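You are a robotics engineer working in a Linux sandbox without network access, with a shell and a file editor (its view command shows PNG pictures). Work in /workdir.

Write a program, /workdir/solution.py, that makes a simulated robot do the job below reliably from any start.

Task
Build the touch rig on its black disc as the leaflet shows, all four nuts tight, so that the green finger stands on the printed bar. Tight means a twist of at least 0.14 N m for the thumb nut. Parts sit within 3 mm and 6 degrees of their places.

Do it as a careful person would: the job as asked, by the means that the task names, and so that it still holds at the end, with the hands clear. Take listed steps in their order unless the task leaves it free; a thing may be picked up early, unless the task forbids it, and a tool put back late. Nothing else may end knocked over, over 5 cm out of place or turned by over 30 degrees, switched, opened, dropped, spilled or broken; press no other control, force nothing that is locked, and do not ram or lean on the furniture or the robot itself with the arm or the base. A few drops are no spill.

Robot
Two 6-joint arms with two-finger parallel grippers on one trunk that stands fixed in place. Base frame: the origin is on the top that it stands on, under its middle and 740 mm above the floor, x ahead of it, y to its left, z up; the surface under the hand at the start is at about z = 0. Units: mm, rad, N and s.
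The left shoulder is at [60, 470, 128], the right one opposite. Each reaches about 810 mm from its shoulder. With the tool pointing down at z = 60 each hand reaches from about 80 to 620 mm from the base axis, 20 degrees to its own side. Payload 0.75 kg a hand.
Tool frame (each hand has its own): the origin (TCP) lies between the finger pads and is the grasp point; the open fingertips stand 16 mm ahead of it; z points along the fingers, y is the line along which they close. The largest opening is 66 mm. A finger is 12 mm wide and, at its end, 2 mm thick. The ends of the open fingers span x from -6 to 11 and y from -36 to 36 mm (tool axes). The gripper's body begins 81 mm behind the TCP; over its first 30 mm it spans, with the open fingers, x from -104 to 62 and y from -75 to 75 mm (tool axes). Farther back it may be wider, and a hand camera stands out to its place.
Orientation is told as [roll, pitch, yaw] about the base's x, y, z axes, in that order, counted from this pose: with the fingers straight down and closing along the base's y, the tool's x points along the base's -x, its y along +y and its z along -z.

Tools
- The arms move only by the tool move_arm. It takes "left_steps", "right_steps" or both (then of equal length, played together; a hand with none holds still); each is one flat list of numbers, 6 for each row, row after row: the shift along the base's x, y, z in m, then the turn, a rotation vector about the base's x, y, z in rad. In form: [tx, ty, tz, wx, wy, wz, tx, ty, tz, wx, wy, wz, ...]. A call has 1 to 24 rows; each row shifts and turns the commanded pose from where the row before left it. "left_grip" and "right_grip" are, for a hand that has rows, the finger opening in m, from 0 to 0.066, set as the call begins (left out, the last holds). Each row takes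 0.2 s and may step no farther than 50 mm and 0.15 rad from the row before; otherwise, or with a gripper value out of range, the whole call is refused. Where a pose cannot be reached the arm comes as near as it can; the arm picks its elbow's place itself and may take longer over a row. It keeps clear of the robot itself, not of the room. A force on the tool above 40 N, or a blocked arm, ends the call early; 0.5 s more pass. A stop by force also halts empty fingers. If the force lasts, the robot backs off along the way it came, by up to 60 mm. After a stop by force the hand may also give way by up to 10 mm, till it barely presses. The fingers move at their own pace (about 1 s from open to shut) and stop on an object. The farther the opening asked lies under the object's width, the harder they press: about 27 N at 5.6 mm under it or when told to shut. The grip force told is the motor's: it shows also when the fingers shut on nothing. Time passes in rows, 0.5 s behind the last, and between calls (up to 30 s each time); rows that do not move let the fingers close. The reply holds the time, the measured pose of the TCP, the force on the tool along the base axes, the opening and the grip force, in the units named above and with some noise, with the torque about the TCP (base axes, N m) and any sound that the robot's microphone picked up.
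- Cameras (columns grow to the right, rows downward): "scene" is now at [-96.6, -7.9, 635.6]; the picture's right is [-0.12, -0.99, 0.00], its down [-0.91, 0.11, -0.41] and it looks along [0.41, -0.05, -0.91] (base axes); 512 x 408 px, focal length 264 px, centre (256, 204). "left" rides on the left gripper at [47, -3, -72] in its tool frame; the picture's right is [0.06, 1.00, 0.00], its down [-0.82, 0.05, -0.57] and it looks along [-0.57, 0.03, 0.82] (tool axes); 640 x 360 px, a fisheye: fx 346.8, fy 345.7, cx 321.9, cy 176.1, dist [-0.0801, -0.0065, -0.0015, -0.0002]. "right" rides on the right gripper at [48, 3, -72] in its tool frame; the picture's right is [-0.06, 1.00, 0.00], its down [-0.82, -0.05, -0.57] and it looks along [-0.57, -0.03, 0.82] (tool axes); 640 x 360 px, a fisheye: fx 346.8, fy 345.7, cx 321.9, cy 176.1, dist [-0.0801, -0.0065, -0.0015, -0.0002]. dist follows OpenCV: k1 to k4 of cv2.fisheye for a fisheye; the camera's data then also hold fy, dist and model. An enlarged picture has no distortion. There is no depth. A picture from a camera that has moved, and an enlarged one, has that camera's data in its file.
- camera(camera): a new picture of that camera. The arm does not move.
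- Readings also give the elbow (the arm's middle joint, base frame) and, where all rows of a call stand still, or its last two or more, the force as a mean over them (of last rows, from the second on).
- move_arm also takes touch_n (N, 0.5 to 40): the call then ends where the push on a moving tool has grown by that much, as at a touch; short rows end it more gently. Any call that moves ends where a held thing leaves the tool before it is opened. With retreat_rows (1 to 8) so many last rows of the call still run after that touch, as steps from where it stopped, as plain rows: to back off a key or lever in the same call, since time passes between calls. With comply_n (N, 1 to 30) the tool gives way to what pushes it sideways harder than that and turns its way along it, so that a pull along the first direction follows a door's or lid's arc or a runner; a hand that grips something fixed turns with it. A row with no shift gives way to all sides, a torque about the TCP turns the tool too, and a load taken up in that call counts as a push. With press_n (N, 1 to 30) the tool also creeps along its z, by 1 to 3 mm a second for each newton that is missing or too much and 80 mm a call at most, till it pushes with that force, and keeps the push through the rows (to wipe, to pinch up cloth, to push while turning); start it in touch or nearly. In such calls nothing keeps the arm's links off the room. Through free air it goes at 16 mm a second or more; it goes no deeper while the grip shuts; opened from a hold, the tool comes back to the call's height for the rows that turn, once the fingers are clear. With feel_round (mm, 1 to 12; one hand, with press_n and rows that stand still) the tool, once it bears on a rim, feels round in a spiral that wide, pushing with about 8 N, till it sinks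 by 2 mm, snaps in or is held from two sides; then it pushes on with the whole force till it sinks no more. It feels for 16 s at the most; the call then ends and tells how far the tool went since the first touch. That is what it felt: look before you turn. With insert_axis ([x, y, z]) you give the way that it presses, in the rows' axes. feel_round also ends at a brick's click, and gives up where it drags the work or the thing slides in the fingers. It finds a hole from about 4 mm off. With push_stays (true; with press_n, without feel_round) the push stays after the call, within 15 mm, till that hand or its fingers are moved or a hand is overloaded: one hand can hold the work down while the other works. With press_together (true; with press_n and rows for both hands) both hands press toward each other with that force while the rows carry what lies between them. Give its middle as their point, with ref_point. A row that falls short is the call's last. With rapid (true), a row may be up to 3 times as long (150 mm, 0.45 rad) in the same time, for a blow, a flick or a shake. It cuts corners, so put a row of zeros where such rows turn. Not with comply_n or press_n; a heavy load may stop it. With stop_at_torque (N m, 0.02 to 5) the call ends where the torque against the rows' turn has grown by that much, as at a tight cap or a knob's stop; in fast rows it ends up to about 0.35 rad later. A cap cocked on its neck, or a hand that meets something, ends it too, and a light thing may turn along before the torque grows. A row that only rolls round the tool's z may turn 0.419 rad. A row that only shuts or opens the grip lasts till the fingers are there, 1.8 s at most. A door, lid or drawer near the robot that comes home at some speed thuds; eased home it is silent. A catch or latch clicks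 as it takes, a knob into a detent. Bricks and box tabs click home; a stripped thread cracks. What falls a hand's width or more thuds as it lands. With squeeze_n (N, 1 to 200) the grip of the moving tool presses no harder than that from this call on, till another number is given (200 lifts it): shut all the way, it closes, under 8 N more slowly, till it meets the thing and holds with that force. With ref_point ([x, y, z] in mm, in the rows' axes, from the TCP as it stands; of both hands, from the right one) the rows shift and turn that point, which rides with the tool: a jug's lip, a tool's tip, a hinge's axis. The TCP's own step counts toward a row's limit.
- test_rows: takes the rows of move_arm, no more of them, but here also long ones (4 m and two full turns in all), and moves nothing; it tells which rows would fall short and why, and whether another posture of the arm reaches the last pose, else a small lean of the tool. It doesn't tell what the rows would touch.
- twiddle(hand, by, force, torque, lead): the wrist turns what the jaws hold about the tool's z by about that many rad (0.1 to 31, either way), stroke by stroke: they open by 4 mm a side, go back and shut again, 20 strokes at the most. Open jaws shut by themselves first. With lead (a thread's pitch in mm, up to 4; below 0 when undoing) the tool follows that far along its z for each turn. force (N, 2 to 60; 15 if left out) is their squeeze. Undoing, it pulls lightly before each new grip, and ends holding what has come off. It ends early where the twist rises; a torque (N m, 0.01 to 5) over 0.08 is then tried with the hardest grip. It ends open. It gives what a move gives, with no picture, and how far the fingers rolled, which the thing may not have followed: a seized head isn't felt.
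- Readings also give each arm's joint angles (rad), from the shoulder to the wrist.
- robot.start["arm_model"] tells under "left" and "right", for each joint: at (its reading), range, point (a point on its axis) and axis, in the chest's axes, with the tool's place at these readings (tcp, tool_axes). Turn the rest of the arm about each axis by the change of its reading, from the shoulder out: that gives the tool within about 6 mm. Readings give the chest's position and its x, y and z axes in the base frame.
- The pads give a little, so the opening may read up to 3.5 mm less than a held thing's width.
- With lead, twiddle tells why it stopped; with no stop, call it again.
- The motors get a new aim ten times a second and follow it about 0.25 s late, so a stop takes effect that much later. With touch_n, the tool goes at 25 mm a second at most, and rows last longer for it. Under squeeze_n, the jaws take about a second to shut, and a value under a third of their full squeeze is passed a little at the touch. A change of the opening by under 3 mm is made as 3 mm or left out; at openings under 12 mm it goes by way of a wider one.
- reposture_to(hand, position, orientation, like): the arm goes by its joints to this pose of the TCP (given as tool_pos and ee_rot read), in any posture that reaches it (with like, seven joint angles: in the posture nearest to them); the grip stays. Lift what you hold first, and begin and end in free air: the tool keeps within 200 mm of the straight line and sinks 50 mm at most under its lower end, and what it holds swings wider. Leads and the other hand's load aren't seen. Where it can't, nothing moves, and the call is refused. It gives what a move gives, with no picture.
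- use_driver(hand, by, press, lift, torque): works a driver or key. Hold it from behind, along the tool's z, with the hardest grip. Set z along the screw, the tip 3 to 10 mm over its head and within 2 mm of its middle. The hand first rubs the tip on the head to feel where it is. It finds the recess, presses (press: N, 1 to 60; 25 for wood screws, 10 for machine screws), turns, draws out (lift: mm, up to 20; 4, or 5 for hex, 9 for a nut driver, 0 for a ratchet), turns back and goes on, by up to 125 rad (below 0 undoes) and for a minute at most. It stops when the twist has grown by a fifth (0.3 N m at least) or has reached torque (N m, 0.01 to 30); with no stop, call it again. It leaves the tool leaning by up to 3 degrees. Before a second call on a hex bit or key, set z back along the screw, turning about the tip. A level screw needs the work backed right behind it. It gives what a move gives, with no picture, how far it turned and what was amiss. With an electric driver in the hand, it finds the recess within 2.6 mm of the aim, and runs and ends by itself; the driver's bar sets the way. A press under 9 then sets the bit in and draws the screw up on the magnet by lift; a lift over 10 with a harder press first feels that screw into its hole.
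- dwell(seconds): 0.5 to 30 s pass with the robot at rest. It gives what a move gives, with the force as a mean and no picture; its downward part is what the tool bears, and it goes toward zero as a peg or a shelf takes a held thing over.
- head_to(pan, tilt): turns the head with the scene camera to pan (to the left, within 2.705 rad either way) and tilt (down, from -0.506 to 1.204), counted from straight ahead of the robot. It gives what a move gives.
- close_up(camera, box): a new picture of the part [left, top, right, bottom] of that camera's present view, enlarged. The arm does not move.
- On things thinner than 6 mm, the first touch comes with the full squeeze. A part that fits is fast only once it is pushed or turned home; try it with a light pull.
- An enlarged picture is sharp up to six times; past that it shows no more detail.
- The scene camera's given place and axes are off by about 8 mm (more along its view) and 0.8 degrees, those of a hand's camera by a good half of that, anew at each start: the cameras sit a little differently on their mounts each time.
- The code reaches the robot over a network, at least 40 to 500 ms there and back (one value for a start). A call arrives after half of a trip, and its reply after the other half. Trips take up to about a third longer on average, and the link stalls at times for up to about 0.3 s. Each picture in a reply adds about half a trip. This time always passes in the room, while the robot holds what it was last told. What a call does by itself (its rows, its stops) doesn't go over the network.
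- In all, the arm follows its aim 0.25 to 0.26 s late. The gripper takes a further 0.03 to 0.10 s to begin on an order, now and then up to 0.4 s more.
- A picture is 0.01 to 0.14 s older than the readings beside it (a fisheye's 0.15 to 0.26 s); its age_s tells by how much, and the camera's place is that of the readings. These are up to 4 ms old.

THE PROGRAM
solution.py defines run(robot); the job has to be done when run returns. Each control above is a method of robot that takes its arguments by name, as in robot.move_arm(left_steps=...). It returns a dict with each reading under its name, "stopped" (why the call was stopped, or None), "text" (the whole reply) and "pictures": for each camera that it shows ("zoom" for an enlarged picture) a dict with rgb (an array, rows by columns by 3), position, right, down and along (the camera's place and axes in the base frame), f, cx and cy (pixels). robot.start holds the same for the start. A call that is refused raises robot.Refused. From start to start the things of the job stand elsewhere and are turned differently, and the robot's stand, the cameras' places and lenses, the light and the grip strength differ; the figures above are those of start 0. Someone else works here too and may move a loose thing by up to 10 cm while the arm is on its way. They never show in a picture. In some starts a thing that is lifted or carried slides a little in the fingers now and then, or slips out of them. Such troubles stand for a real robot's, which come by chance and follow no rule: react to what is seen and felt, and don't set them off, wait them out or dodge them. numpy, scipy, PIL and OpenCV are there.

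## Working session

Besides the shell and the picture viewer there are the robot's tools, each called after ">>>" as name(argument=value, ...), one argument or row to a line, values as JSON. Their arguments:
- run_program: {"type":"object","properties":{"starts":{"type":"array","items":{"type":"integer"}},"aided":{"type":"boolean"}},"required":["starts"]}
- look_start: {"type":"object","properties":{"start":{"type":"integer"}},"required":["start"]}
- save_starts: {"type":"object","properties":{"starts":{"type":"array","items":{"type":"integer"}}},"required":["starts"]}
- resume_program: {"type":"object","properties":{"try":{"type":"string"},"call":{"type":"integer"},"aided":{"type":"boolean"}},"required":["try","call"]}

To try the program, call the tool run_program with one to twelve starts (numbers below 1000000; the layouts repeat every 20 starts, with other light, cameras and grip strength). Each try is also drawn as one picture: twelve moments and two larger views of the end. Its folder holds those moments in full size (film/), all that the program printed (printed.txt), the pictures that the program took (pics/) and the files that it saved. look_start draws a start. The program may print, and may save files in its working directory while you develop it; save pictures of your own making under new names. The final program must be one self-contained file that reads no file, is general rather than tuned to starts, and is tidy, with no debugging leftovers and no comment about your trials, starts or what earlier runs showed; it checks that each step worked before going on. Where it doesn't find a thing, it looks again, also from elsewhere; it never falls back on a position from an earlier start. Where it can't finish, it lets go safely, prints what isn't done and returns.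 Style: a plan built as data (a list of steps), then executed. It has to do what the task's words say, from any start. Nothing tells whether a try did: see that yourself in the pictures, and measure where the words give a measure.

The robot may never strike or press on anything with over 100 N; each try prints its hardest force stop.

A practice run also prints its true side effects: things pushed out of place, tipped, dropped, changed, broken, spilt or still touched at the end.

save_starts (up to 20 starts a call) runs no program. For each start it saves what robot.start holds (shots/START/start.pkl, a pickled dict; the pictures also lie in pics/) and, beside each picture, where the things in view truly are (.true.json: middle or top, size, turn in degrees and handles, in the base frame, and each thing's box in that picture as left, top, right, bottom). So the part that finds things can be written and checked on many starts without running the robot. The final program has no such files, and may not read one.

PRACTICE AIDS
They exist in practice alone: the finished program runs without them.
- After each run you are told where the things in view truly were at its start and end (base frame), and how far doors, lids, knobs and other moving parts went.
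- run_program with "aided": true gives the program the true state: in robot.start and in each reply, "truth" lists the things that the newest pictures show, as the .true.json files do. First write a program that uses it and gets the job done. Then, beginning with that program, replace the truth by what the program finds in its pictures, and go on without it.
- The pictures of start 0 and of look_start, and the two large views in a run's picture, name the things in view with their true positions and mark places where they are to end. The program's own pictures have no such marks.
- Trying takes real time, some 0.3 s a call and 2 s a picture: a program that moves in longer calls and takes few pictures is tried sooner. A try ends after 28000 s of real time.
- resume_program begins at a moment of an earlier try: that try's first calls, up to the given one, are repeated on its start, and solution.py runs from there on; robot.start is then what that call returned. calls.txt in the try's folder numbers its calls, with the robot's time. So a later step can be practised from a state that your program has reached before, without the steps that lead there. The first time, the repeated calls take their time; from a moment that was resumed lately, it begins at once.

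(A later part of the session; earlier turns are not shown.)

View /tmp/m1.png

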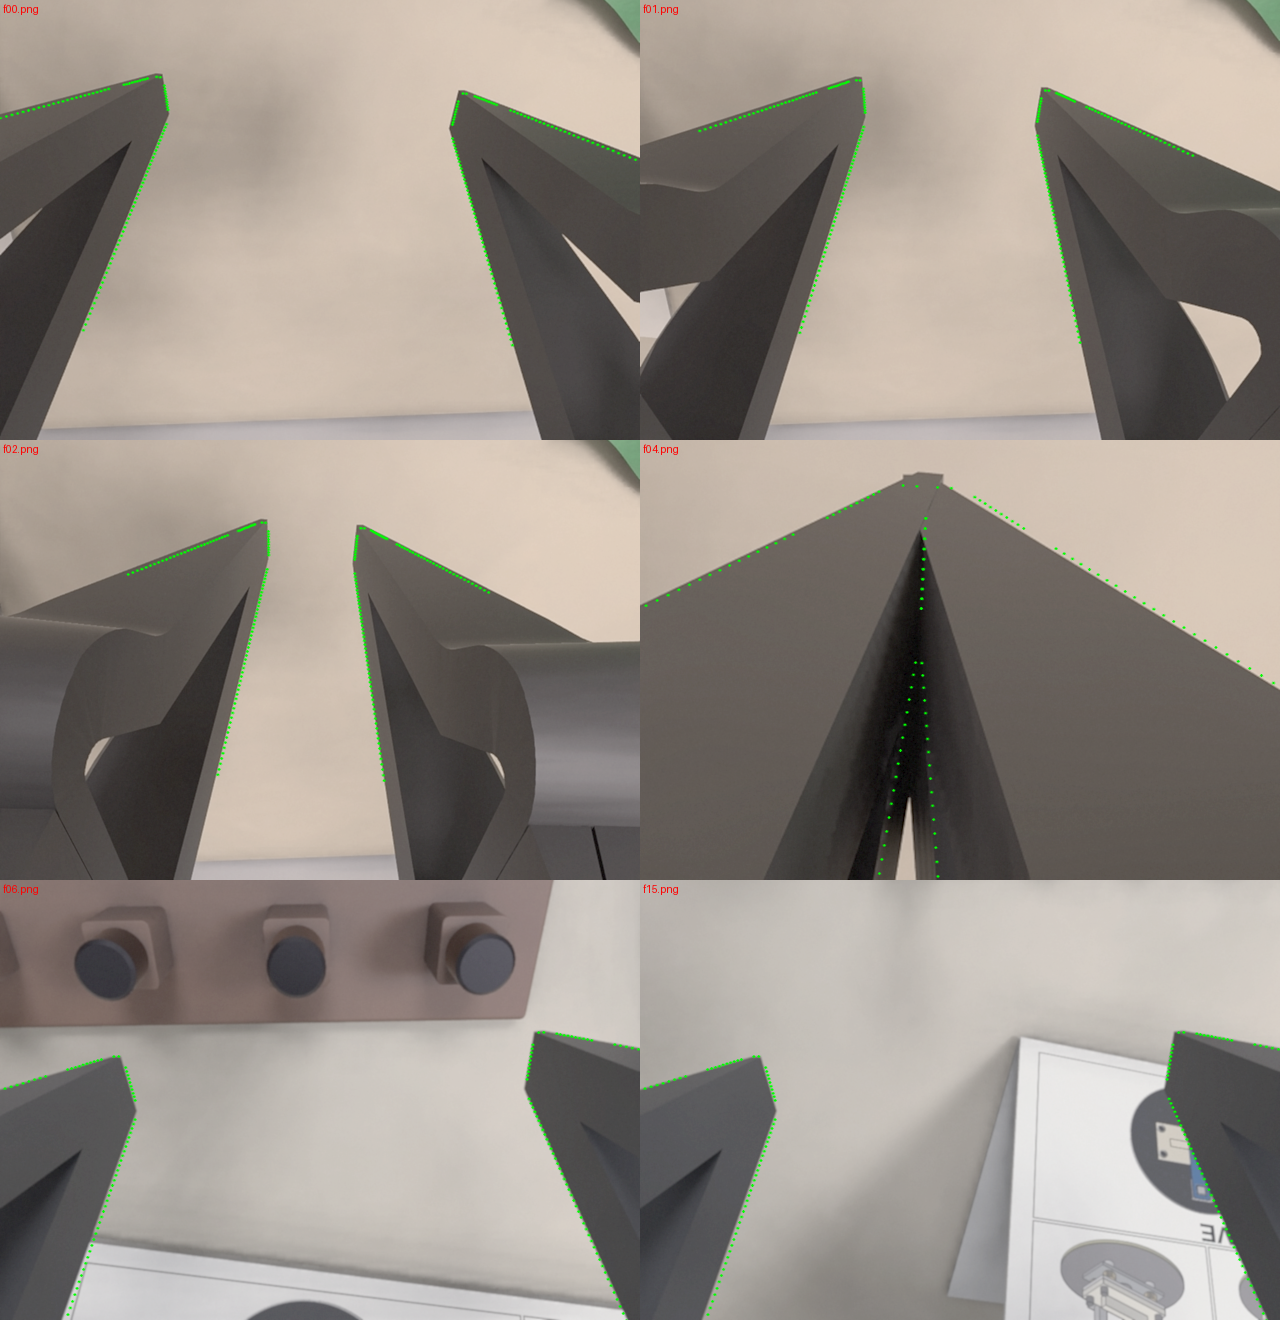

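```bash
cd /workdir && ls && ls src tools runs && cat src/a_geometry.py src/b_models.py
```

```text
dims.json
pics
runs
shots
solution.py
src
start0
tools
views.pkl
views2.pkl
runs:
002_start1
003_start0
004_start0
005_start0
006_start0
006_start1
006_start2
006_start3
007_start1
008_start0
009_start0
009_start1
009_start2
010_start1
011_start0
011_start1
012_start1
013_start1

src:
a_geometry.py
b_models.py
c_vision.py

tools:
a1.py
a2.py
a3.py
a4.py
a5.py
a6.py
a7.py
ba.py
ba2.py
ba3.py
dims.py
fg.py
he.py
kin.py
mont.py
sc.py
"""Builds the touch rig on its disc, part by part, as the leaflet shows.

Every thing is a small model of boxes and cylinders whose edges are fitted to the
pictures. Lengths are in mm, angles in rad, poses are 4 x 4 matrices.
"""
import itertools

import cv2
import numpy as np
from scipy.spatial.transform import Rotation

# ---------------------------------------------------------------- poses

DEG = np.pi / 180


def turn(vector):
    return Rotation.from_rotvec(vector).as_matrix()


def turn_vector(matrix):
    return Rotation.from_matrix(matrix[:3, :3]).as_rotvec()


def frame(axes=np.eye(3), place=(0, 0, 0)):
    u, _, vt = np.linalg.svd(axes)
    pose = np.eye(4)
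    pose[:3, :3], pose[:3, 3] = u @ vt, place
    return pose


def at(x=0.0, y=0.0, z=0.0, yaw=0.0):
    return frame(turn([0, 0, yaw]), (x, y, z))


def inv(pose):
    return np.linalg.inv(pose)


def moved(pose, points):
    return np.asarray(points, float) @ pose[:3, :3].T + pose[:3, 3]


def about(pivot, change):
    """The motion that turns by change[3:] about the pivot and shifts by change[:3]."""
    axes = turn(change[3:])
    return frame(axes, pivot - axes @ pivot + change[:3])


def gap(goal, pose):
    """The shift and the turn that lead from the pose to the goal."""
    return np.r_[goal[:3, 3] - pose[:3, 3], turn_vector(goal[:3, :3] @ pose[:3, :3].T)]


def yaw_of(pose):
    return np.arctan2(-pose[0, 1], pose[1, 1])


def tilt_of(pose):
    return np.arccos(np.clip(pose[2, 2], -1, 1))


def wrapped(angle, period=2 * np.pi):
    return (angle + period / 2) % period - period / 2


def norm(vector):
    return float(np.linalg.norm(vector))


# ---------------------------------------------------------------- the kit

SOLID = ('box', 'rod')


def box(half_x, half_y, foot, top, x=0, y=0):
    return ('box', x, y, foot, top, half_x, half_y)


def rod(radius, foot, top, x=0, y=0):
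    return ('rod', x, y, foot, top, radius, radius)


def square(half, z, x=0, y=0):
    return ('square', x, y, z, z, half, half)


def ring(radius, z, x=0, y=0):
    return ('ring', x, y, z, z, radius, radius)


STUDS = [(18, -40), (-18, 40), (-18, -40), (18, 40)]
PIN_HOLES = [(20, 52), (-20, -52), (-20, 52), (20, -52)]
PEG_ROWS = (-97, -51, -5, 41)
PIN_ROWS = (50, 12, -26, -64)
RINGS = np.array([[25.215 * i, 25.215 * j, 10] for i in range(-3, 4) for j in range(-3, 4)
                  if np.hypot(i, j) < 3.4])

BASES = {
    'disc': [rod(99.4, 0, 10), box(15, 15, 10, 34.8, 66), square(7.25, 34.8, 66)]
    + [rod(3, 23.6, 43.7, *stud) for stud in STUDS] + [ring(2, 45.3, *stud) for stud in STUDS],
    'tray A': [box(110, 100, 0, 7, -56.4, -28.3), box(11.2, 11.2, 7, 17.8, 0, -96)],
    'tray B': [box(109.7, 109.6, 0, 7, 58, -38), box(11.4, 11.4, 7, 30.6, 144, -122),
               box(11.2, 11.2, 7, 32.8, 90, -110), square(7.35, 32.8, 90, -110)]
    + [box(6.9, 6.9, 7, 23.4, 146, y) for y in PIN_ROWS],
}
SHAPES = {
    'spacer': [rod(7.35, 0, 12), ring(3.55, 12)],
    'lower plate': [box(29, 60, 0, 6), square(6.8, 6)] + [ring(3.5, 6, *stud) for stud in STUDS],
    'thumb nut': [rod(9.86, 0, 13), ring(3.2, 13)],
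    'load cell': [box(6.5, 6.5, 0, 10), rod(13, 10, 27.7), box(5, 5, 27.7, 32.5), square(3.8, 33.5)],
    'upper plate': [box(29, 60, 0, 6), square(5.2, 6)] + [ring(2.9, 6, *hole) for hole in PIN_HOLES],
    'printed bar': [box(29, 60, 0, 10), box(6, 39.8, 10, 28.4)]
    + [ring(2.8, 10, *hole) for hole in PIN_HOLES],
    'locating pin': [rod(2.5, 0, 15.5), rod(5.9, 15.5, 26.7)],
    'collared post': [box(7, 7, 0, 117.5), square(5.5, 119), box(12, 12, 88, 94)],
    'finger arm': [box(46, 12.5, 0, 19.7), square(7.2, 19.7, 33), ring(7.35, 19.7, -33)],
    'test finger': [rod(6.85, 7, 54), rod(9.95, 54, 64.5)],
}
HOMES = [('spacer', 'tray A', at(-124, y, 7)) for y in PEG_ROWS] + [('thumb nut', 'tray A', at(-74, y, 7)) for y in PEG_ROWS] + [
    ('lower plate', 'tray A', at(0, 0, 15)), ('load cell', 'tray A', at(0, -96, 8)), ('upper plate', 'tray B', at(0, 0, 15)),
    ('printed bar', 'tray B', at(80, 0, 7)), ('collared post', 'tray B', at(144, -122, 7)), ('finger arm', 'tray B', at(8, -110, 7)),
    ('test finger', 'tray B', at(90, -110, 7))] + [('locating pin', 'tray B', at(146, y, 8.5)) for y in PIN_ROWS]
```

```bash
cd /workdir && cat src/c_vision.py && cat tools/kin.py && cat tools/sc.py && cat tools/fg.py
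```

```text
# ---------------------------------------------------------------- seeing

CORNERS = np.array([[1, 1, 0], [-1, 1, 0], [-1, -1, 0], [1, -1, 0]], float)
UP = np.array([0.0, 0.0, 1.0])


def line_points(a, b, step):
    length = norm(b - a)
    margin = min(0.3, 2.0 / length)
    share = np.linspace(margin, 1 - margin, max(1, int(length / step)))[:, None]
    return a + share * (b - a), np.tile((b - a) / length, (len(share), 1))


def circle_points(centre, radius, step):
    angle = np.linspace(0, 2 * np.pi, max(10, int(2 * np.pi * radius / step)), endpoint=False)
    cos, sin = np.cos(angle), np.sin(angle)
    return centre + radius * np.c_[cos, sin, 0 * cos], np.c_[-sin, cos, 0 * cos]


def edge_points(piece, eye, step):
    """Points on the edges of one piece of a model, and the edges' directions there."""
    kind, x, y, foot, top, half_x, half_y = piece
    step = step * max(1.0, np.sqrt(max(half_x, half_y) / 10))
    middle = np.array([x, y, 0.0])
    levels = (top, foot) if kind in SOLID else (top,)
    if kind in ('rod', 'ring'):
        edges = [circle_points(middle + z * UP, half_x, step) for z in levels]
        away = np.hypot(*(eye - middle)[:2])
        sides = []
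        if away > half_x:
            bearing = np.arctan2(eye[1] - y, eye[0] - x) + np.arccos(half_x / away) * np.array([1, -1])
            sides = middle + half_x * np.c_[np.cos(bearing), np.sin(bearing), [0, 0]]
    else:
        sides = middle + CORNERS * [half_x, half_y, 0]
        edges = [line_points(sides[i - 1] + z * UP, sides[i] + z * UP, step)
                 for z in levels for i in range(4)]
    if kind in SOLID:
        edges += [line_points(side + foot * UP, side + top * UP, step) for side in sides]
    return np.vstack([e[0] for e in edges]), np.vstack([e[1] for e in edges])


def hidden_by(model, points, eye, margin):
    """Which points the model's solids, grown by the margin, hide from the eye."""
    hidden = np.zeros(len(points), bool)
    ray = eye - points + 1e-9
    for kind, x, y, foot, top, half_x, half_y in model:
        if kind not in SOLID:
            continue
        start = points - [x, y, (foot + top) / 2]
        half = np.array([half_x, half_y, (top - foot) / 2]) + margin
        a, b = (-half - start) / ray, (half - start) / ray
        enter, leave = np.minimum(a, b).max(1), np.maximum(a, b).min(1)
        if kind == 'rod':
            speed = (ray[:, :2] ** 2).sum(1)
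            nearest = -(start[:, :2] * ray[:, :2]).sum(1) / speed
            chord = nearest ** 2 - ((start[:, :2] ** 2).sum(1) - half[0] ** 2) / speed
            chord = np.sqrt(np.maximum(chord, 0))
            enter, leave = np.maximum(enter, nearest - chord), np.minimum(leave, nearest + chord)
        hidden |= np.maximum(enter, 0) < np.minimum(leave, 1)
    return hidden


class View:
    """One undistorted picture, with the pose of its camera."""

    def __init__(self, picture):
        self.rgb = picture['rgb']
        self.f, self.centre = picture['f'], np.array([picture['cx'], picture['cy']])
        self.pose = frame(np.array([picture[k] for k in ('right', 'down', 'along')]).T,
                          picture['position'])
        self.size = np.array(self.rgb.shape[1::-1])
        self.blocked = np.zeros(self.rgb.shape[:2], np.uint8)
        smooth = cv2.GaussianBlur(self.rgb.astype(np.float32), (0, 0), 0.9)
        level = np.sqrt(cv2.GaussianBlur(smooth.mean(2), (0, 0), 6) + 10)[..., None]
        self.grey = smooth.mean(2)
        self.slope = [cv2.Sobel(smooth, -1, *order) / (8 * level) for order in ((1, 0), (0, 1))]
        self.grain = max(0.025, float(np.median(np.linalg.norm(self.slope[0][::3, ::3], axis=2))))
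        self.maps = {}

    def project(self, points):
        local = moved(inv(self.pose), points)
        return local[..., :2] / np.maximum(local[..., 2:], 1) * self.f + self.centre

    def on_level(self, pixels, z):
        ray = np.c_[(np.atleast_2d(pixels) - self.centre) / self.f, np.ones(np.size(pixels) // 2)]
        ray = ray @ self.pose[:3, :3].T
        return self.pose[:3, 3] + ray * ((z - self.pose[2, 3]) / ray[:, 2:])

    def shows(self, points, border=3):
        pixel = self.project(points)
        inside = ((pixel >= border) & (pixel < self.size - border)).all(-1)
        column, row = np.clip(pixel, 0, self.size - 1).astype(int).T
        return inside & (self.blocked[row, column] == 0)

    def sample(self, image, pixel):
        pixel = pixel.astype(np.float32)
        return cv2.remap(image, pixel[..., 0], pixel[..., 1], cv2.INTER_LINEAR)

    def normals(self, points, directions):
        along = self.project(points + 0.1 * directions) - self.project(points)
        return along[:, ::-1] * [-1, 1] / (np.linalg.norm(along, axis=1, keepdims=True) + 1e-9)

    def outline(self, bodies, others=(), pixels=7, border=3):
        """The visible edge points of bodies, each a (model, pose), with others in the way."""
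        eye = self.pose[:3, 3]
        points, directions = [np.zeros((0, 3))], [np.zeros((0, 3))]
        for model, pose in bodies:
            local_eye = moved(inv(pose), eye)
            for piece in model:
                distance = norm(local_eye - [piece[1], piece[2], piece[4]])
                p, d = edge_points(piece, local_eye, pixels * distance / self.f)
                points.append(moved(pose, p))
                directions.append(d @ pose[:3, :3].T)
        points, directions = np.vstack(points), np.vstack(directions)
        sight = (points - eye) / np.linalg.norm(points - eye, axis=1, keepdims=True)
        keep = self.shows(points, border) & (np.abs((sight * directions).sum(1)) < 0.985)
        points, directions = points[keep], directions[keep]
        for group, margin in ((bodies, -0.05), (others, 1.0)):
            for model, pose in group:
                back = inv(pose)
                keep = ~hidden_by(model, moved(back, points), moved(back, eye), margin)
                points, directions = points[keep], directions[keep]
        return points, directions

    def edge_maps(self, reach):
        """For eight directions, how surely an edge of that direction lies near each pixel."""
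        reach = max(1, int(round(reach)))
        if reach not in self.maps:
            gx, gy = self.slope
            xx, xy, yy = ((a * b).sum(2) for a, b in ((gx, gx), (gx, gy), (gy, gy)))
            power = np.hypot(xx - yy, 2 * xy) + 1e-9
            sure = power / (power + (10 * self.grain) ** 2)
            spot = cv2.getStructuringElement(cv2.MORPH_ELLIPSE, (2 * (reach // 2) + 1,) * 2)
            maps = []
            for angle in np.arange(8) * np.pi / 4:
                agree = np.maximum(((xx - yy) * np.cos(angle) + 2 * xy * np.sin(angle)) / power, 0)
                found = (sure * agree ** 2).astype(np.float32)
                found[self.blocked > 0] = 0
                maps.append(cv2.GaussianBlur(cv2.dilate(found, spot), (0, 0), 0.4 * reach + 0.3))
            self.maps[reach] = np.pad(np.array(maps), ((0, 0), (1, 1), (1, 1)))
        return self.maps[reach]

    def search(self, outline, pivot, shifts, yaws=(0.0,), slack=1.5, count=1):
        """The motions, of those tried, that lay the outline best on the picture's edges."""
        points, directions = outline
        if len(points) < 8:
            return [np.eye(4)]
        maps = self.edge_maps(slack * self.f / norm(points.mean(0) - self.pose[:3, 3]))
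        local_shifts = (shifts @ self.pose[:3, :3]).astype(np.float32)
        scores = np.zeros((len(yaws), len(shifts)), np.float32)
        for row, yaw in zip(scores, yaws):
            spin = about(pivot, np.r_[0, 0, 0, 0, 0, yaw])
            spun = moved(spin, points)
            normal = self.normals(spun, directions @ spin[:3, :3].T)
            layers = np.round(np.arctan2(normal[:, 1], normal[:, 0]) * 8 / np.pi).astype(int) % 8
            for point, layer in zip(moved(inv(self.pose), spun).astype(np.float32), layers):
                local = point + local_shifts
                pixel = local[:, :2] * (self.f / np.maximum(local[:, 2:], 1)) + (self.centre + 1.5)
                column, line = np.clip(pixel, 0, self.size + 1).astype(int).T
                row += maps[layer, line, column]
        motions = []
        for _ in range(count):
            i, j = np.unravel_index(scores.argmax(), scores.shape)
            motions.append(about(pivot, np.r_[shifts[j], 0, 0, yaws[i]]))
            scores[:, np.linalg.norm((shifts - shifts[j])[:, :2], axis=1) < 4 * slack] = -1
        return motions

    def edges_near(self, pixel, normal, reach):
        """Offsets along each normal of the five strongest edges, and how sure each is."""
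        offsets = np.arange(-reach - 1, reach + 2)
        along = normal[:, ::-1] * [1, -1]
        across = 0
        for side in (-2, 0, 2):
            grid = (pixel + side * along)[:, None] + offsets[None, :, None] * normal[:, None]
            across = across + sum(self.sample(self.slope[k], grid) * normal[:, k, None, None]
                                  for k in (0, 1)) / 3
        power = np.linalg.norm(across, axis=2) / self.grain
        before, here, after = power[:, :-2], power[:, 1:-1], power[:, 2:]
        peaks = np.where((here > before) & (here >= after) & (here > 2.5), here, 0)
        place = offsets[1:-1] + 0.5 * (before - after) / np.minimum(before - 2 * here + after, -1e-6)
        best = np.argsort(-peaks, axis=1)[:, :5]
        peaks = np.take_along_axis(peaks, best, 1)
        return np.where(peaks > 0, np.take_along_axis(place, best, 1), 1e3), peaks / (peaks + 8)

    def rates(self, points, pivot):
        """How the pixels of points change with a shift and a turn about the pivot."""
        here = self.project(points)
        moves = [np.broadcast_to(axis, points.shape) for axis in np.eye(3)]
        moves += [np.cross(axis, points - pivot) for axis in np.eye(3)]
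        return np.stack([(self.project(points + 1e-4 * m) - here) / 1e-4 for m in moves], -1)

    def support(self, outline, within=1.5):
        """The share of an outline that lies on edges of the picture."""
        points, directions = outline
        if len(points) < 6:
            return 0.0
        place, sure = self.edges_near(self.project(points), self.normals(points, directions), 4)
        return float(np.minimum(1, 2.5 * (sure * (np.abs(place) < within)).max(1)).mean())

    def fit(self, outline, pivot, spread, reach=8, start=np.zeros(6), marks=None):
        """The motion that lays an outline on the nearest edges, and its covariance.

        The outline has already been moved by start from where it was expected with the
        given spread. Marks are points with their known pixels.
        """
        points, directions = outline
        prior = np.diag(1 / np.asarray(spread, float) ** 2)
        if len(points) < 6:
            return np.eye(4), np.linalg.inv(prior)
        pixel, normal = self.project(points), self.normals(points, directions)
        place, sure = self.edges_near(pixel, normal, reach)
        change = np.zeros(6)
        for scale in np.r_[np.geomspace(reach / 2, 0.6, 8), 0.6, 0.6]:
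            motion = about(pivot, change)
            now = moved(motion, points)
            miss = place - ((self.project(now) - pixel) * normal).sum(1)[:, None]
            liking = sure ** 2 / (1 + (miss / (1.5 * scale)) ** 2) ** 2
            pick = np.arange(len(now)), liking.argmax(1)
            rate = np.einsum('nk,nkj->nj', normal, self.rates(now, pivot + change[:3]))
            miss, weight = miss[pick], liking[pick] / (2 * scale) ** 2
            if marks is not None and len(marks[0]):
                now = moved(motion, marks[0])
                off = marks[1] - self.project(now)
                trust = 4 / scale ** 2 / (1 + (off ** 2).sum(1) / (1.5 * scale) ** 2) ** 2
                rate = np.vstack([rate, self.rates(now, pivot + change[:3]).reshape(-1, 6)])
                miss, weight = np.r_[miss, off.ravel()], np.r_[weight, trust.repeat(2)]
            stiffness = (rate.T * weight) @ rate + prior
            change += np.linalg.solve(stiffness, rate.T @ (weight * miss) - prior @ (start + change))
        return about(pivot, change), np.linalg.inv(stiffness)

    def ring_marks(self, disc, others, reach):
        """The disc's printed rings that are seen within reach of where they are expected."""
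        rings = moved(disc, RINGS)
        keep = self.shows(rings, 8)
        for model, pose in others:
            back = inv(pose)
            keep &= ~hidden_by(model, moved(back, rings + 3 * UP), moved(back, self.pose[:3, 3]), 2.5)
        cell, half = 0.25, 11
        radius = np.hypot(*np.mgrid[-half:half + 1, -half:half + 1]) * cell
        pattern = (1.5 * np.exp(-((radius - 1.8) / 0.35) ** 2) - (radius < 1.45)).astype(np.float32)
        span = int(reach / cell) + half + 1
        grid = np.mgrid[-span:span + 1, -span:span + 1].transpose(1, 2, 0) * cell @ disc[:3, :2].T
        points, pixels = [], []
        for ring in rings[keep]:
            match = cv2.matchTemplate(self.sample(self.grey, self.project(ring + grid)), pattern,
                                      cv2.TM_CCOEFF_NORMED)
            i, j = np.unravel_index(match.argmax(), match.shape)
            if match[i, j] > 0.6 and 0 < min(i, j) and max(i, j) < len(match) - 1:
                fine = [0.5 * (a - c) / (a - 2 * b + c)
                        for a, b, c in (match[i - 1:i + 2, j], match[i, j - 1:j + 2])]
                points.append(ring)
                pixels.append(self.project(ring + disc[:3, :2] @ (np.add((i, j), fine) + half - span) * cell))
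        return np.reshape(points, (-1, 3)), np.reshape(pixels, (-1, 2))


def lattice(step, *reaches):
    """All shifts within the reaches along x, y and z."""
    steps = np.broadcast_to(step, 3)
    return np.array(list(itertools.product(
        *(np.arange(-int(r / s), int(r / s) + 1) * s for r, s in zip(reaches, steps)))), float)


import numpy as np
from scipy.spatial.transform import Rotation as Rot
DOWN=np.diag([-1.,1,-1])
def rv(w): return Rot.from_rotvec(w).as_matrix()
def lg(R): return Rot.from_matrix(R).as_rotvec()
def ortho(R):
    u,s,vt=np.linalg.svd(R); return u@vt
JI=[0,1,3,4,5,6]
class Kin:
    def __init__(s,start,h):
        m=start['arm_model'][h]; c=np.array([0,0,128.])
        s.at=np.array(m['at'])[JI]; s.pt=np.array(m['point'])[JI]+c
        s.ax=np.array(m['axis'])[JI]; s.ax/=np.linalg.norm(s.ax,axis=1)[:,None]
        s.p=np.array(m['tcp'])+c; s.R=ortho(np.array(m['tool_axes']).T)
    def fk(s,q):
        R=np.eye(3);t=np.zeros(3);A=[];P=[]
        for a,p,d in zip(s.ax,s.pt,q-s.at):
            A.append(R@a);P.append(R@p+t)
            Q=rv(a*d); t=t+R@(p-Q@p); R=R@Q
        p=R@s.p+t; A=np.array(A)
        return R@s.R,p,np.vstack([np.cross(A,p-np.array(P)).T,A.T])
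    def ik(s,R,p,q):
        q=np.array(q,float)
        for i in range(30):
            R0,p0,J=s.fk(q); e=np.r_[p-p0,lg(R@R0.T)]
            d=np.linalg.solve(J,e); q+=d/max(1,np.abs(d).max()/0.3)
            if np.abs(d).max()<1e-7: break
        return q
def pose(r,h): return Rot.from_euler('xyz',r[h+'_ee_rot']).as_matrix()@DOWN,np.array(r[h+'_tool_pos'])
def joints(r,h): return np.array(r[h+'_joint angles'])[JI]
def fuse(K,r,h):
    q=joints(r,h); R,p=pose(r,h); R0,p0,J=K.fk(q)
    w=np.r_[[1/0.1]*3,[1/0.0012]*3]
    A=np.vstack([J*w[:,None],np.eye(6)/0.0006]); b=np.r_[np.r_[p-p0,lg(R@R0.T)]*w,np.zeros(6)]
    return q+np.linalg.lstsq(A,b,rcond=None)[0]
import pickle,sys,time,json
exec(''.join(open('src/'+f).read() for f in ('a_geometry.py','b_models.py','c_vision.py')))
np.set_printoptions(precision=1,suppress=True,linewidth=200)
REG={'disc':(200,0,140,200),'tray A':(180,250,150,150),'tray B':(90,-240,150,150)}
for s in range(20):
    S=pickle.load(open(f'shots/{s}/start.pkl','rb')); v=View(S['pictures']['scene']); T={t['name']:t for t in json.load(open(f'shots/{s}/pics/000_scene.true.json'))['things']}
    out=[]; t0=time.time()
    for n,tn in (('disc','rig base disc'),('tray A','lower plate'),('tray B','upper plate')):
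        x,y,rx,ry=REG[n]
        def B(P): return [(BASES[n],P)]+[(SHAPES[k],P@h) for k,t,h in HOMES if t==n]
        P0=at(x,y); res=[]
        for m in v.search(v.outline(B(P0),pixels=4,border=-99),P0[:3,3],lattice(5,rx,ry,0),np.arange(-24,25,4)*DEG,6,3):
            P=m@P0
            P=v.search(v.outline(B(P),pixels=2),P[:3,3],lattice((2,2,6),10,10,18),np.arange(-6,7,1.5)*DEG*(4 if n=='disc' else 1),3)[0]@P
            P=v.fit(v.outline(B(P),pixels=2),P[:3,3],[8,8,8,.01,.01,.05],3)[0]@P
            res.append((v.support(v.outline(B(P),pixels=2),1),P))
        res.sort(key=lambda r:-r[0]); P=res[0][1]
        e=(P[:2,3]-T[tn]['centre'][:2]) if tn in T else np.zeros(2)
        out.append('%4.0f %4.0f %4.0f yaw %4.1f s %.2f %.2f'%(*e,P[2,3],yaw_of(P)/DEG-T[tn]['yaw']-90 if tn in T else 0,res[0][0],res[-1][0]))
    print('%2d'%s,' | '.join(out),'%.1fs'%(time.time()-t0))
import pickle,sys,time,json; sys.path.insert(0,'tools')
exec(''.join(open('src/'+f).read() for f in ('a_geometry.py','b_models.py','c_vision.py')))
import kin
np.set_printoptions(precision=2,suppress=True,linewidth=200)
L=pickle.load(open('runs/008_start0/log.pkl','rb')); S=pickle.load(open('shots/0/start.pkl','rb'))
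OFF={'left':(4.6,2.8,-5.65),'right':(-5.6,-1,5.3)}
PTS=np.array([(-20,4.8,-31),(-2,0,16),(8,0,16),(8,2,16),(10,6,6),(15,18,-21)],float)
def fout(w,P=PTS):
    e=[line_points(a*[1,s,1]+[0,s*w/2,0],b*[1,s,1]+[0,s*w/2,0],1.0) for s in (1,-1) for a,b in zip(P,P[1:])]
    return np.vstack([x[0] for x in e]),np.vstack([x[1] for x in e])
V=[]
for n,k,r,tag in L:
    if n=='move_arm': last=r
    elif tag in('finger','B'):
        h=k['camera']; v=View(r['pictures']['zoom']); M=inv(frame(*kin.pose(S,h)))@View(S['pictures'][h]).pose; M[:3,3]+=OFF[h]; v.pose=M; v.w=last[h+'_gripper_width']; v.h=h; V.append(v)
if __name__=='__main__':
  for i in (0,1,2,4,6,15):
    v=V[i]; im=np.clip(255*(v.rgb/255.)**.6,0,255).astype(np.uint8)
    for u in v.project(fout(v.w)[0]): cv2.circle(im,tuple((u*16).astype(int).tolist()),12,(0,255,0),-1,cv2.LINE_AA,4)
    cv2.imwrite(f'/tmp/f{i:02d}.png',im[200:,:,::-1]); print(i,v.w)
```

View /workdir/start0/pics/000_scene.png

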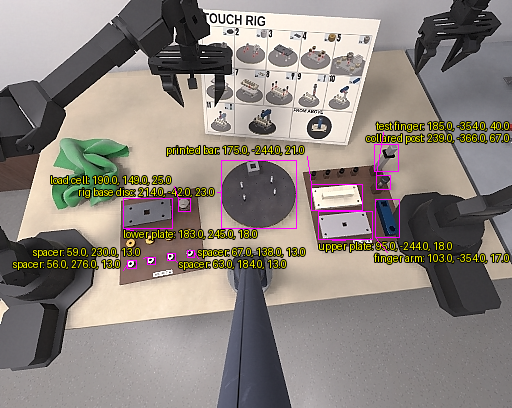

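```bash
cd /workdir && ls runs/003_start0/pics | head -50; ls runs/008_start0/pics | grep png | tr '\n' ' '; ls runs/008_start0 runs/011_start0; cat tools/ba.py; cat tools/he.py; cat tools/mont.py
```

```text
000_left.json
000_left.png
000_right.json
000_right.png
000_scene.json
000_scene.png
003_scene.json
003_scene.png
004_zoom.json
004_zoom.png
005_zoom.json
005_zoom.png
006_zoom.json
006_zoom.png
007_zoom.json
007_zoom.png
008_zoom.json
008_zoom.png
009_zoom.json
009_zoom.png
010_zoom.json
010_zoom.png
011_zoom.json
011_zoom.png
012_zoom.json
012_zoom.png
013_zoom.json
013_zoom.png
015_zoom.json
015_zoom.png
016_zoom.json
016_zoom.png
017_zoom.json
017_zoom.png
019_zoom.json
019_zoom.png
020_zoom.json
020_zoom.png
000_left.png 000_right.png 000_scene.png 002_zoom.png 005_zoom.png 008_zoom.png 010_zoom.png 013_zoom.png 014_zoom.png 017_zoom.png 020_zoom.png 022_zoom.png 025_zoom.png 028_zoom.png 030_zoom.png 033_zoom.png 035_zoom.png 040_zoom.png 042_zoom.png 045_zoom.png 047_zoom.png 048_zoom.png 053_zoom.png 055_zoom.png 058_zoom.png 060_zoom.png 063_zoom.png 065_zoom.png 068_zoom.png 070_zoom.png 072_zoom.png 074_zoom.png 077_zoom.png 080_zoom.png 082_zoom.png 085_zoom.png 088_zoom.png runs/008_start0:
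calls.txt
film
film.png
log.pkl
pics
printed.txt
solution.py

runs/011_start0:
calls.txt
film
film.png
log.pkl
pics
printed.txt
solution.py
import pickle,sys,time; sys.path.insert(0,'tools')
SOLID=('box','rod')
exec(open('src/a_geometry.py').read()+open('src/c_vision.py').read())
import dims
np.set_printoptions(precision=2,suppress=True,linewidth=200)
RINGS=np.array([[i*25,j*25,10] for i in range(-3,4) for j in range(-3,4) if np.hypot(i,j)*25<85],float)
W=dict(disc=at(214,-42,0,6*DEG),A=at(183,245,0,4.6*DEG),B=at(95,-244,0,0))
def draw(v,out,name=None):
    im=cv2.resize(v.rgb,None,fx=1.5,fy=1.5,interpolation=cv2.INTER_CUBIC)
    for u in v.project(out[0]): cv2.circle(im,tuple((((u+.5)*1.5-.5)*16).astype(int).tolist()),16,(0,255,0),-1,cv2.LINE_AA,4)
    return im
if __name__=='__main__':
  L=pickle.load(open('runs/008_start0/log.pkl','rb')); M=dims.models(dims.D0); V=[]
  for n,k,r,tag in L:
    if n=='move_arm': last=r
    if tag not in W: continue
    t0=time.time(); v=View(r['pictures']['zoom']); v.given=v.pose.copy(); v.tag=tag; v.hand=k['camera']; v.read=last
    B=[(M[tag],W[tag])]; piv=np.array(last[v.hand+'_tool_pos'])
    if v.f>1000: v.pose=V[-1].pose
    else:
      best=None
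      for m in v.search(v.outline(B,pixels=14),piv,lattice((2,2,5),30,30,15),np.arange(-6,7,2)*DEG,2.5,3):
        v.pose=inv(m)@v.given
        for reach in (20,10,5):
            marks=v.ring_marks(W[tag],[],3) if tag=='disc' else None
            m,c=v.fit(v.outline(B),piv,[10]*3+[.05]*3,reach,marks=marks); v.pose=inv(m)@v.pose
        s=v.support(v.outline(B))
        if best is None or s>best[0]: best=(s,v.pose)
      v.pose=best[1]
    g=gap(v.pose,v.given)
    print(len(V),tag,v.hand,'%.2f'%best[0],g[:3],g[3:]/DEG,'%.1f'%(time.time()-t0)); v.maps={}; V.append(v)
    cv2.imwrite(f'/tmp/v{len(V)-1:02d}.png',draw(v,v.outline(B))[...,::-1])
  pickle.dump([dict(pic=dict(rgb=v.rgb,f=v.f,cx=v.centre[0],cy=v.centre[1],right=v.given[:3,0],down=v.given[:3,1],along=v.given[:3,2],position=v.given[:3,3]),pose=v.pose,tag=v.tag,hand=v.hand,read=v.read) for v in V],open('views.pkl','wb'))
exec(open('tools/ba.py').read().split("if __name__")[0])
import kin
from scipy.optimize import least_squares
VV=pickle.load(open('views2.pkl','rb')); S=pickle.load(open('shots/0/start.pkl','rb'))
for h in ('left','right'):
    K=kin.Kin(S,h); O=[]; Ms=[]
    for d in VV:
        if d['hand']!=h: continue
        v=View(d['pic']); T=d['pose'].copy()
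        if d['tag']=='disc': c=np.array([214,-42,10]); T[:3,3]=c+(T[:3,3]-c)*1.0086
        q=kin.fuse(K,d['read'],h); Ms.append(inv(frame(*K.fk(q)[:2]))@v.pose); O.append([q,T,d['tag'],v.pose])
    M0=np.mean(Ms,0); M0=frame(M0[:3,:3],M0[:3,3]); print(h,'mount',M0[:3,3],np.round(M0[:3,:3].T.ravel(),4).tolist(),'scatter',np.std([gap(m,M0) for m in Ms],0)*[1,1,1,1e3,1e3,1e3])
    for o in O: T=o[3]@inv(M0); o[0]=K.ik(T[:3,:3],T[:3,3],o[0])
    def res(x,flex=True):
        r=[]
        for q,T,tag,_ in O:
            R,p,J=K.fk(q); com=R@[x[21],0,-100]
            lev=(J[2]+np.cross(J[3:].T,com)[:,2])/500
            Tm=frame(*K.fk(q+x[:6]*DEG-lev*x[15:21]*DEG)[:2])@about(M0[:3,3],np.r_[x[6:9],x[9:12]*DEG])@M0
            if tag!='disc': T=about(W[tag][:3,3],np.r_[x[12:14],0,0,0,x[14]*DEG])@T
            r.append(gap(T,Tm)*[1,1,1,150,150,150])
        return np.r_[np.ravel(r)/.3,x/np.r_[[2]*6,[8]*3,[.3]*3,.7,.7,.5,[2]*6,30]]
    s=least_squares(res,np.r_[np.zeros(21),5]); x=s.x
    print('dq',x[:6],'mount',x[6:12],'tray',x[12:15],'flex',x[15:]); print(np.round(s.fun[:-22].reshape(-1,6).T*.3,1))
import sys
from PIL import Image, ImageDraw
def mont(files, out, cols=3, scale=1.0):
    ims=[Image.open(f).convert('RGB') for f in files]
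    ims=[i.resize((int(i.width*scale),int(i.height*scale)),Image.LANCZOS) for i in ims]
    w=max(i.width for i in ims); h=max(i.height for i in ims)
    rows=(len(ims)+cols-1)//cols
    M=Image.new('RGB',(w*cols,h*rows))
    d=ImageDraw.Draw(M)
    for k,i in enumerate(ims):
        M.paste(i,((k%cols)*w,(k//cols)*h))
        d.text(((k%cols)*w+3,(k//cols)*h+3),files[k].split('/')[-1],fill=(255,0,0))
    M.save(out)
if __name__=='__main__':
    mont(sys.argv[4:], sys.argv[1], int(sys.argv[2]), float(sys.argv[3]))
```

```bash
cd /workdir && cat solution.py | head -60; ls runs/*/ | grep -i "\.py" | sort | uniq -c; cat tools/a6.py
```

```text
import numpy as np
from scipy.spatial.transform import Rotation as Rot
DOWN=np.diag([-1.,1,-1])
def rv(w): return Rot.from_rotvec(w).as_matrix()
def lg(R): return Rot.from_matrix(R).as_rotvec()
def ortho(R):
    u,s,vt=np.linalg.svd(R); return u@vt
JI=[0,1,3,4,5,6]
class Kin:
    def __init__(s,start,h):
        m=start['arm_model'][h]; c=np.array([0,0,128.])
        s.at=np.array(m['at'])[JI]; s.pt=np.array(m['point'])[JI]+c
        s.ax=np.array(m['axis'])[JI]; s.ax/=np.linalg.norm(s.ax,axis=1)[:,None]
        s.p=np.array(m['tcp'])+c; s.R=ortho(np.array(m['tool_axes']).T)
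    def fk(s,q):
        R=np.eye(3);t=np.zeros(3);A=[];P=[]
        for a,p,d in zip(s.ax,s.pt,q-s.at):
            A.append(R@a);P.append(R@p+t)
            Q=rv(a*d); t=t+R@(p-Q@p); R=R@Q
        p=R@s.p+t; A=np.array(A)
        return R@s.R,p,np.vstack([np.cross(A,p-np.array(P)).T,A.T])
    def ik(s,R,p,q):
        q=np.array(q,float)
        for i in range(30):
            R0,p0,J=s.fk(q); e=np.r_[p-p0,lg(R@R0.T)]
            d=np.linalg.solve(J,e); q+=d/max(1,np.abs(d).max()/0.3)
            if np.abs(d).max()<1e-7: break
        return q
def pose(r,h): return Rot.from_euler('xyz',r[h+'_ee_rot']).as_matrix()@DOWN,np.array(r[h+'_tool_pos'])
def joints(r,h): return np.array(r[h+'_joint angles'])[JI]
def fuse(K,r,h):
    q=joints(r,h); R,p=pose(r,h); R0,p0,J=K.fk(q)
    w=np.r_[[1/0.1]*3,[1/0.0012]*3]
    A=np.vstack([J*w[:,None],np.eye(6)/0.0006]); b=np.r_[np.r_[p-p0,lg(R@R0.T)]*w,np.zeros(6)]
    return q+np.linalg.lstsq(A,b,rcond=None)[0]
import pickle,re
LOG=[]
def run(robot):
    H=('left','right')
    C={h:pose(robot.start,h) for h in H}
    P={'left':np.array([200,200,150.]),'right':np.array([110,-290,130.])}
    robot.move_arm(**{h+'_steps':list(np.r_[(P[h]+[0,0,70]-C[h][1])/1000,lg(DOWN@C[h][0].T)]/10)*10+[0,0,-.035,0,0,0]*2 for h in H})
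    LOG.append(robot.close_up(camera='right',box=[100,0,540,280]))
    def test(h,x,z,yaw=0,pitch=0,roll=0):
        R=rv([np.radians(roll),0,0])@rv([0,np.radians(pitch),0])@rv([0,0,np.radians(yaw)])
        r=robot.test_rows(**{h+'_steps':[0,.04,0]+list(lg(R))+list((np.array([x,-290,z])-P[h])/1000)+[0,0,0]+[0,-.16,0,0,0,0]})
        m=re.findall(r'row 3: (.*?); short by ([\d.]+) mm',r['text'])
        return '%4.0f%s'%(-410+float(m[0][1]),' ' if 'body' in m[0][0] else '*') if m else '  ok '
    for g in (34,14):
        robot.move_arm(right_steps=[0]*6,right_grip=g/1000)
        for o in ([(0,0,0),(0,0,-15),(0,0,-30),(0,40,0),(0,0,-50),(0,0,-70)] if g==34 else [(0,0,0),(0,0,-15),(0,0,-30),(90,0,0),(90,0,-20),(90,0,-40)]):
            print(g,o,' | '.join(' '.join(test('right',x,z,*o) for x in (30,70,110,140)) for z in (28,38)))
    pickle.dump(LOG,open('log.pkl','wb'))
     17 solution.py
import pickle,sys,glob,numpy as np
np.set_printoptions(precision=2,suppress=True,linewidth=200)
E={}
for d in glob.glob('runs/%s_start*'%sys.argv[1]):
    for h,tag,q,g,b,q1,e,F,t in pickle.load(open(d+'/log.pkl','rb')):
        rad=np.array([140,-410.]) if h=='left' else np.array([140,270.]); rad/=np.linalg.norm(rad)
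        if F[2]<12: E.setdefault(tag,[]).append(np.r_[e[:2]@rad,e[1]*rad[0]-e[0]*rad[1],e[2],(q1-g)*1e3])
for t in sorted(E):
    e=np.array(E[t]); print(t,len(e),'mean',e[:,:3].mean(0),'sd',e[:,:3].std(0),'xy med %.2f p90 %.2f'%tuple(np.percentile(np.hypot(e[:,0],e[:,1]),[50,90])),np.sqrt((e[:,3:]**2).mean(0)).round(1))
```

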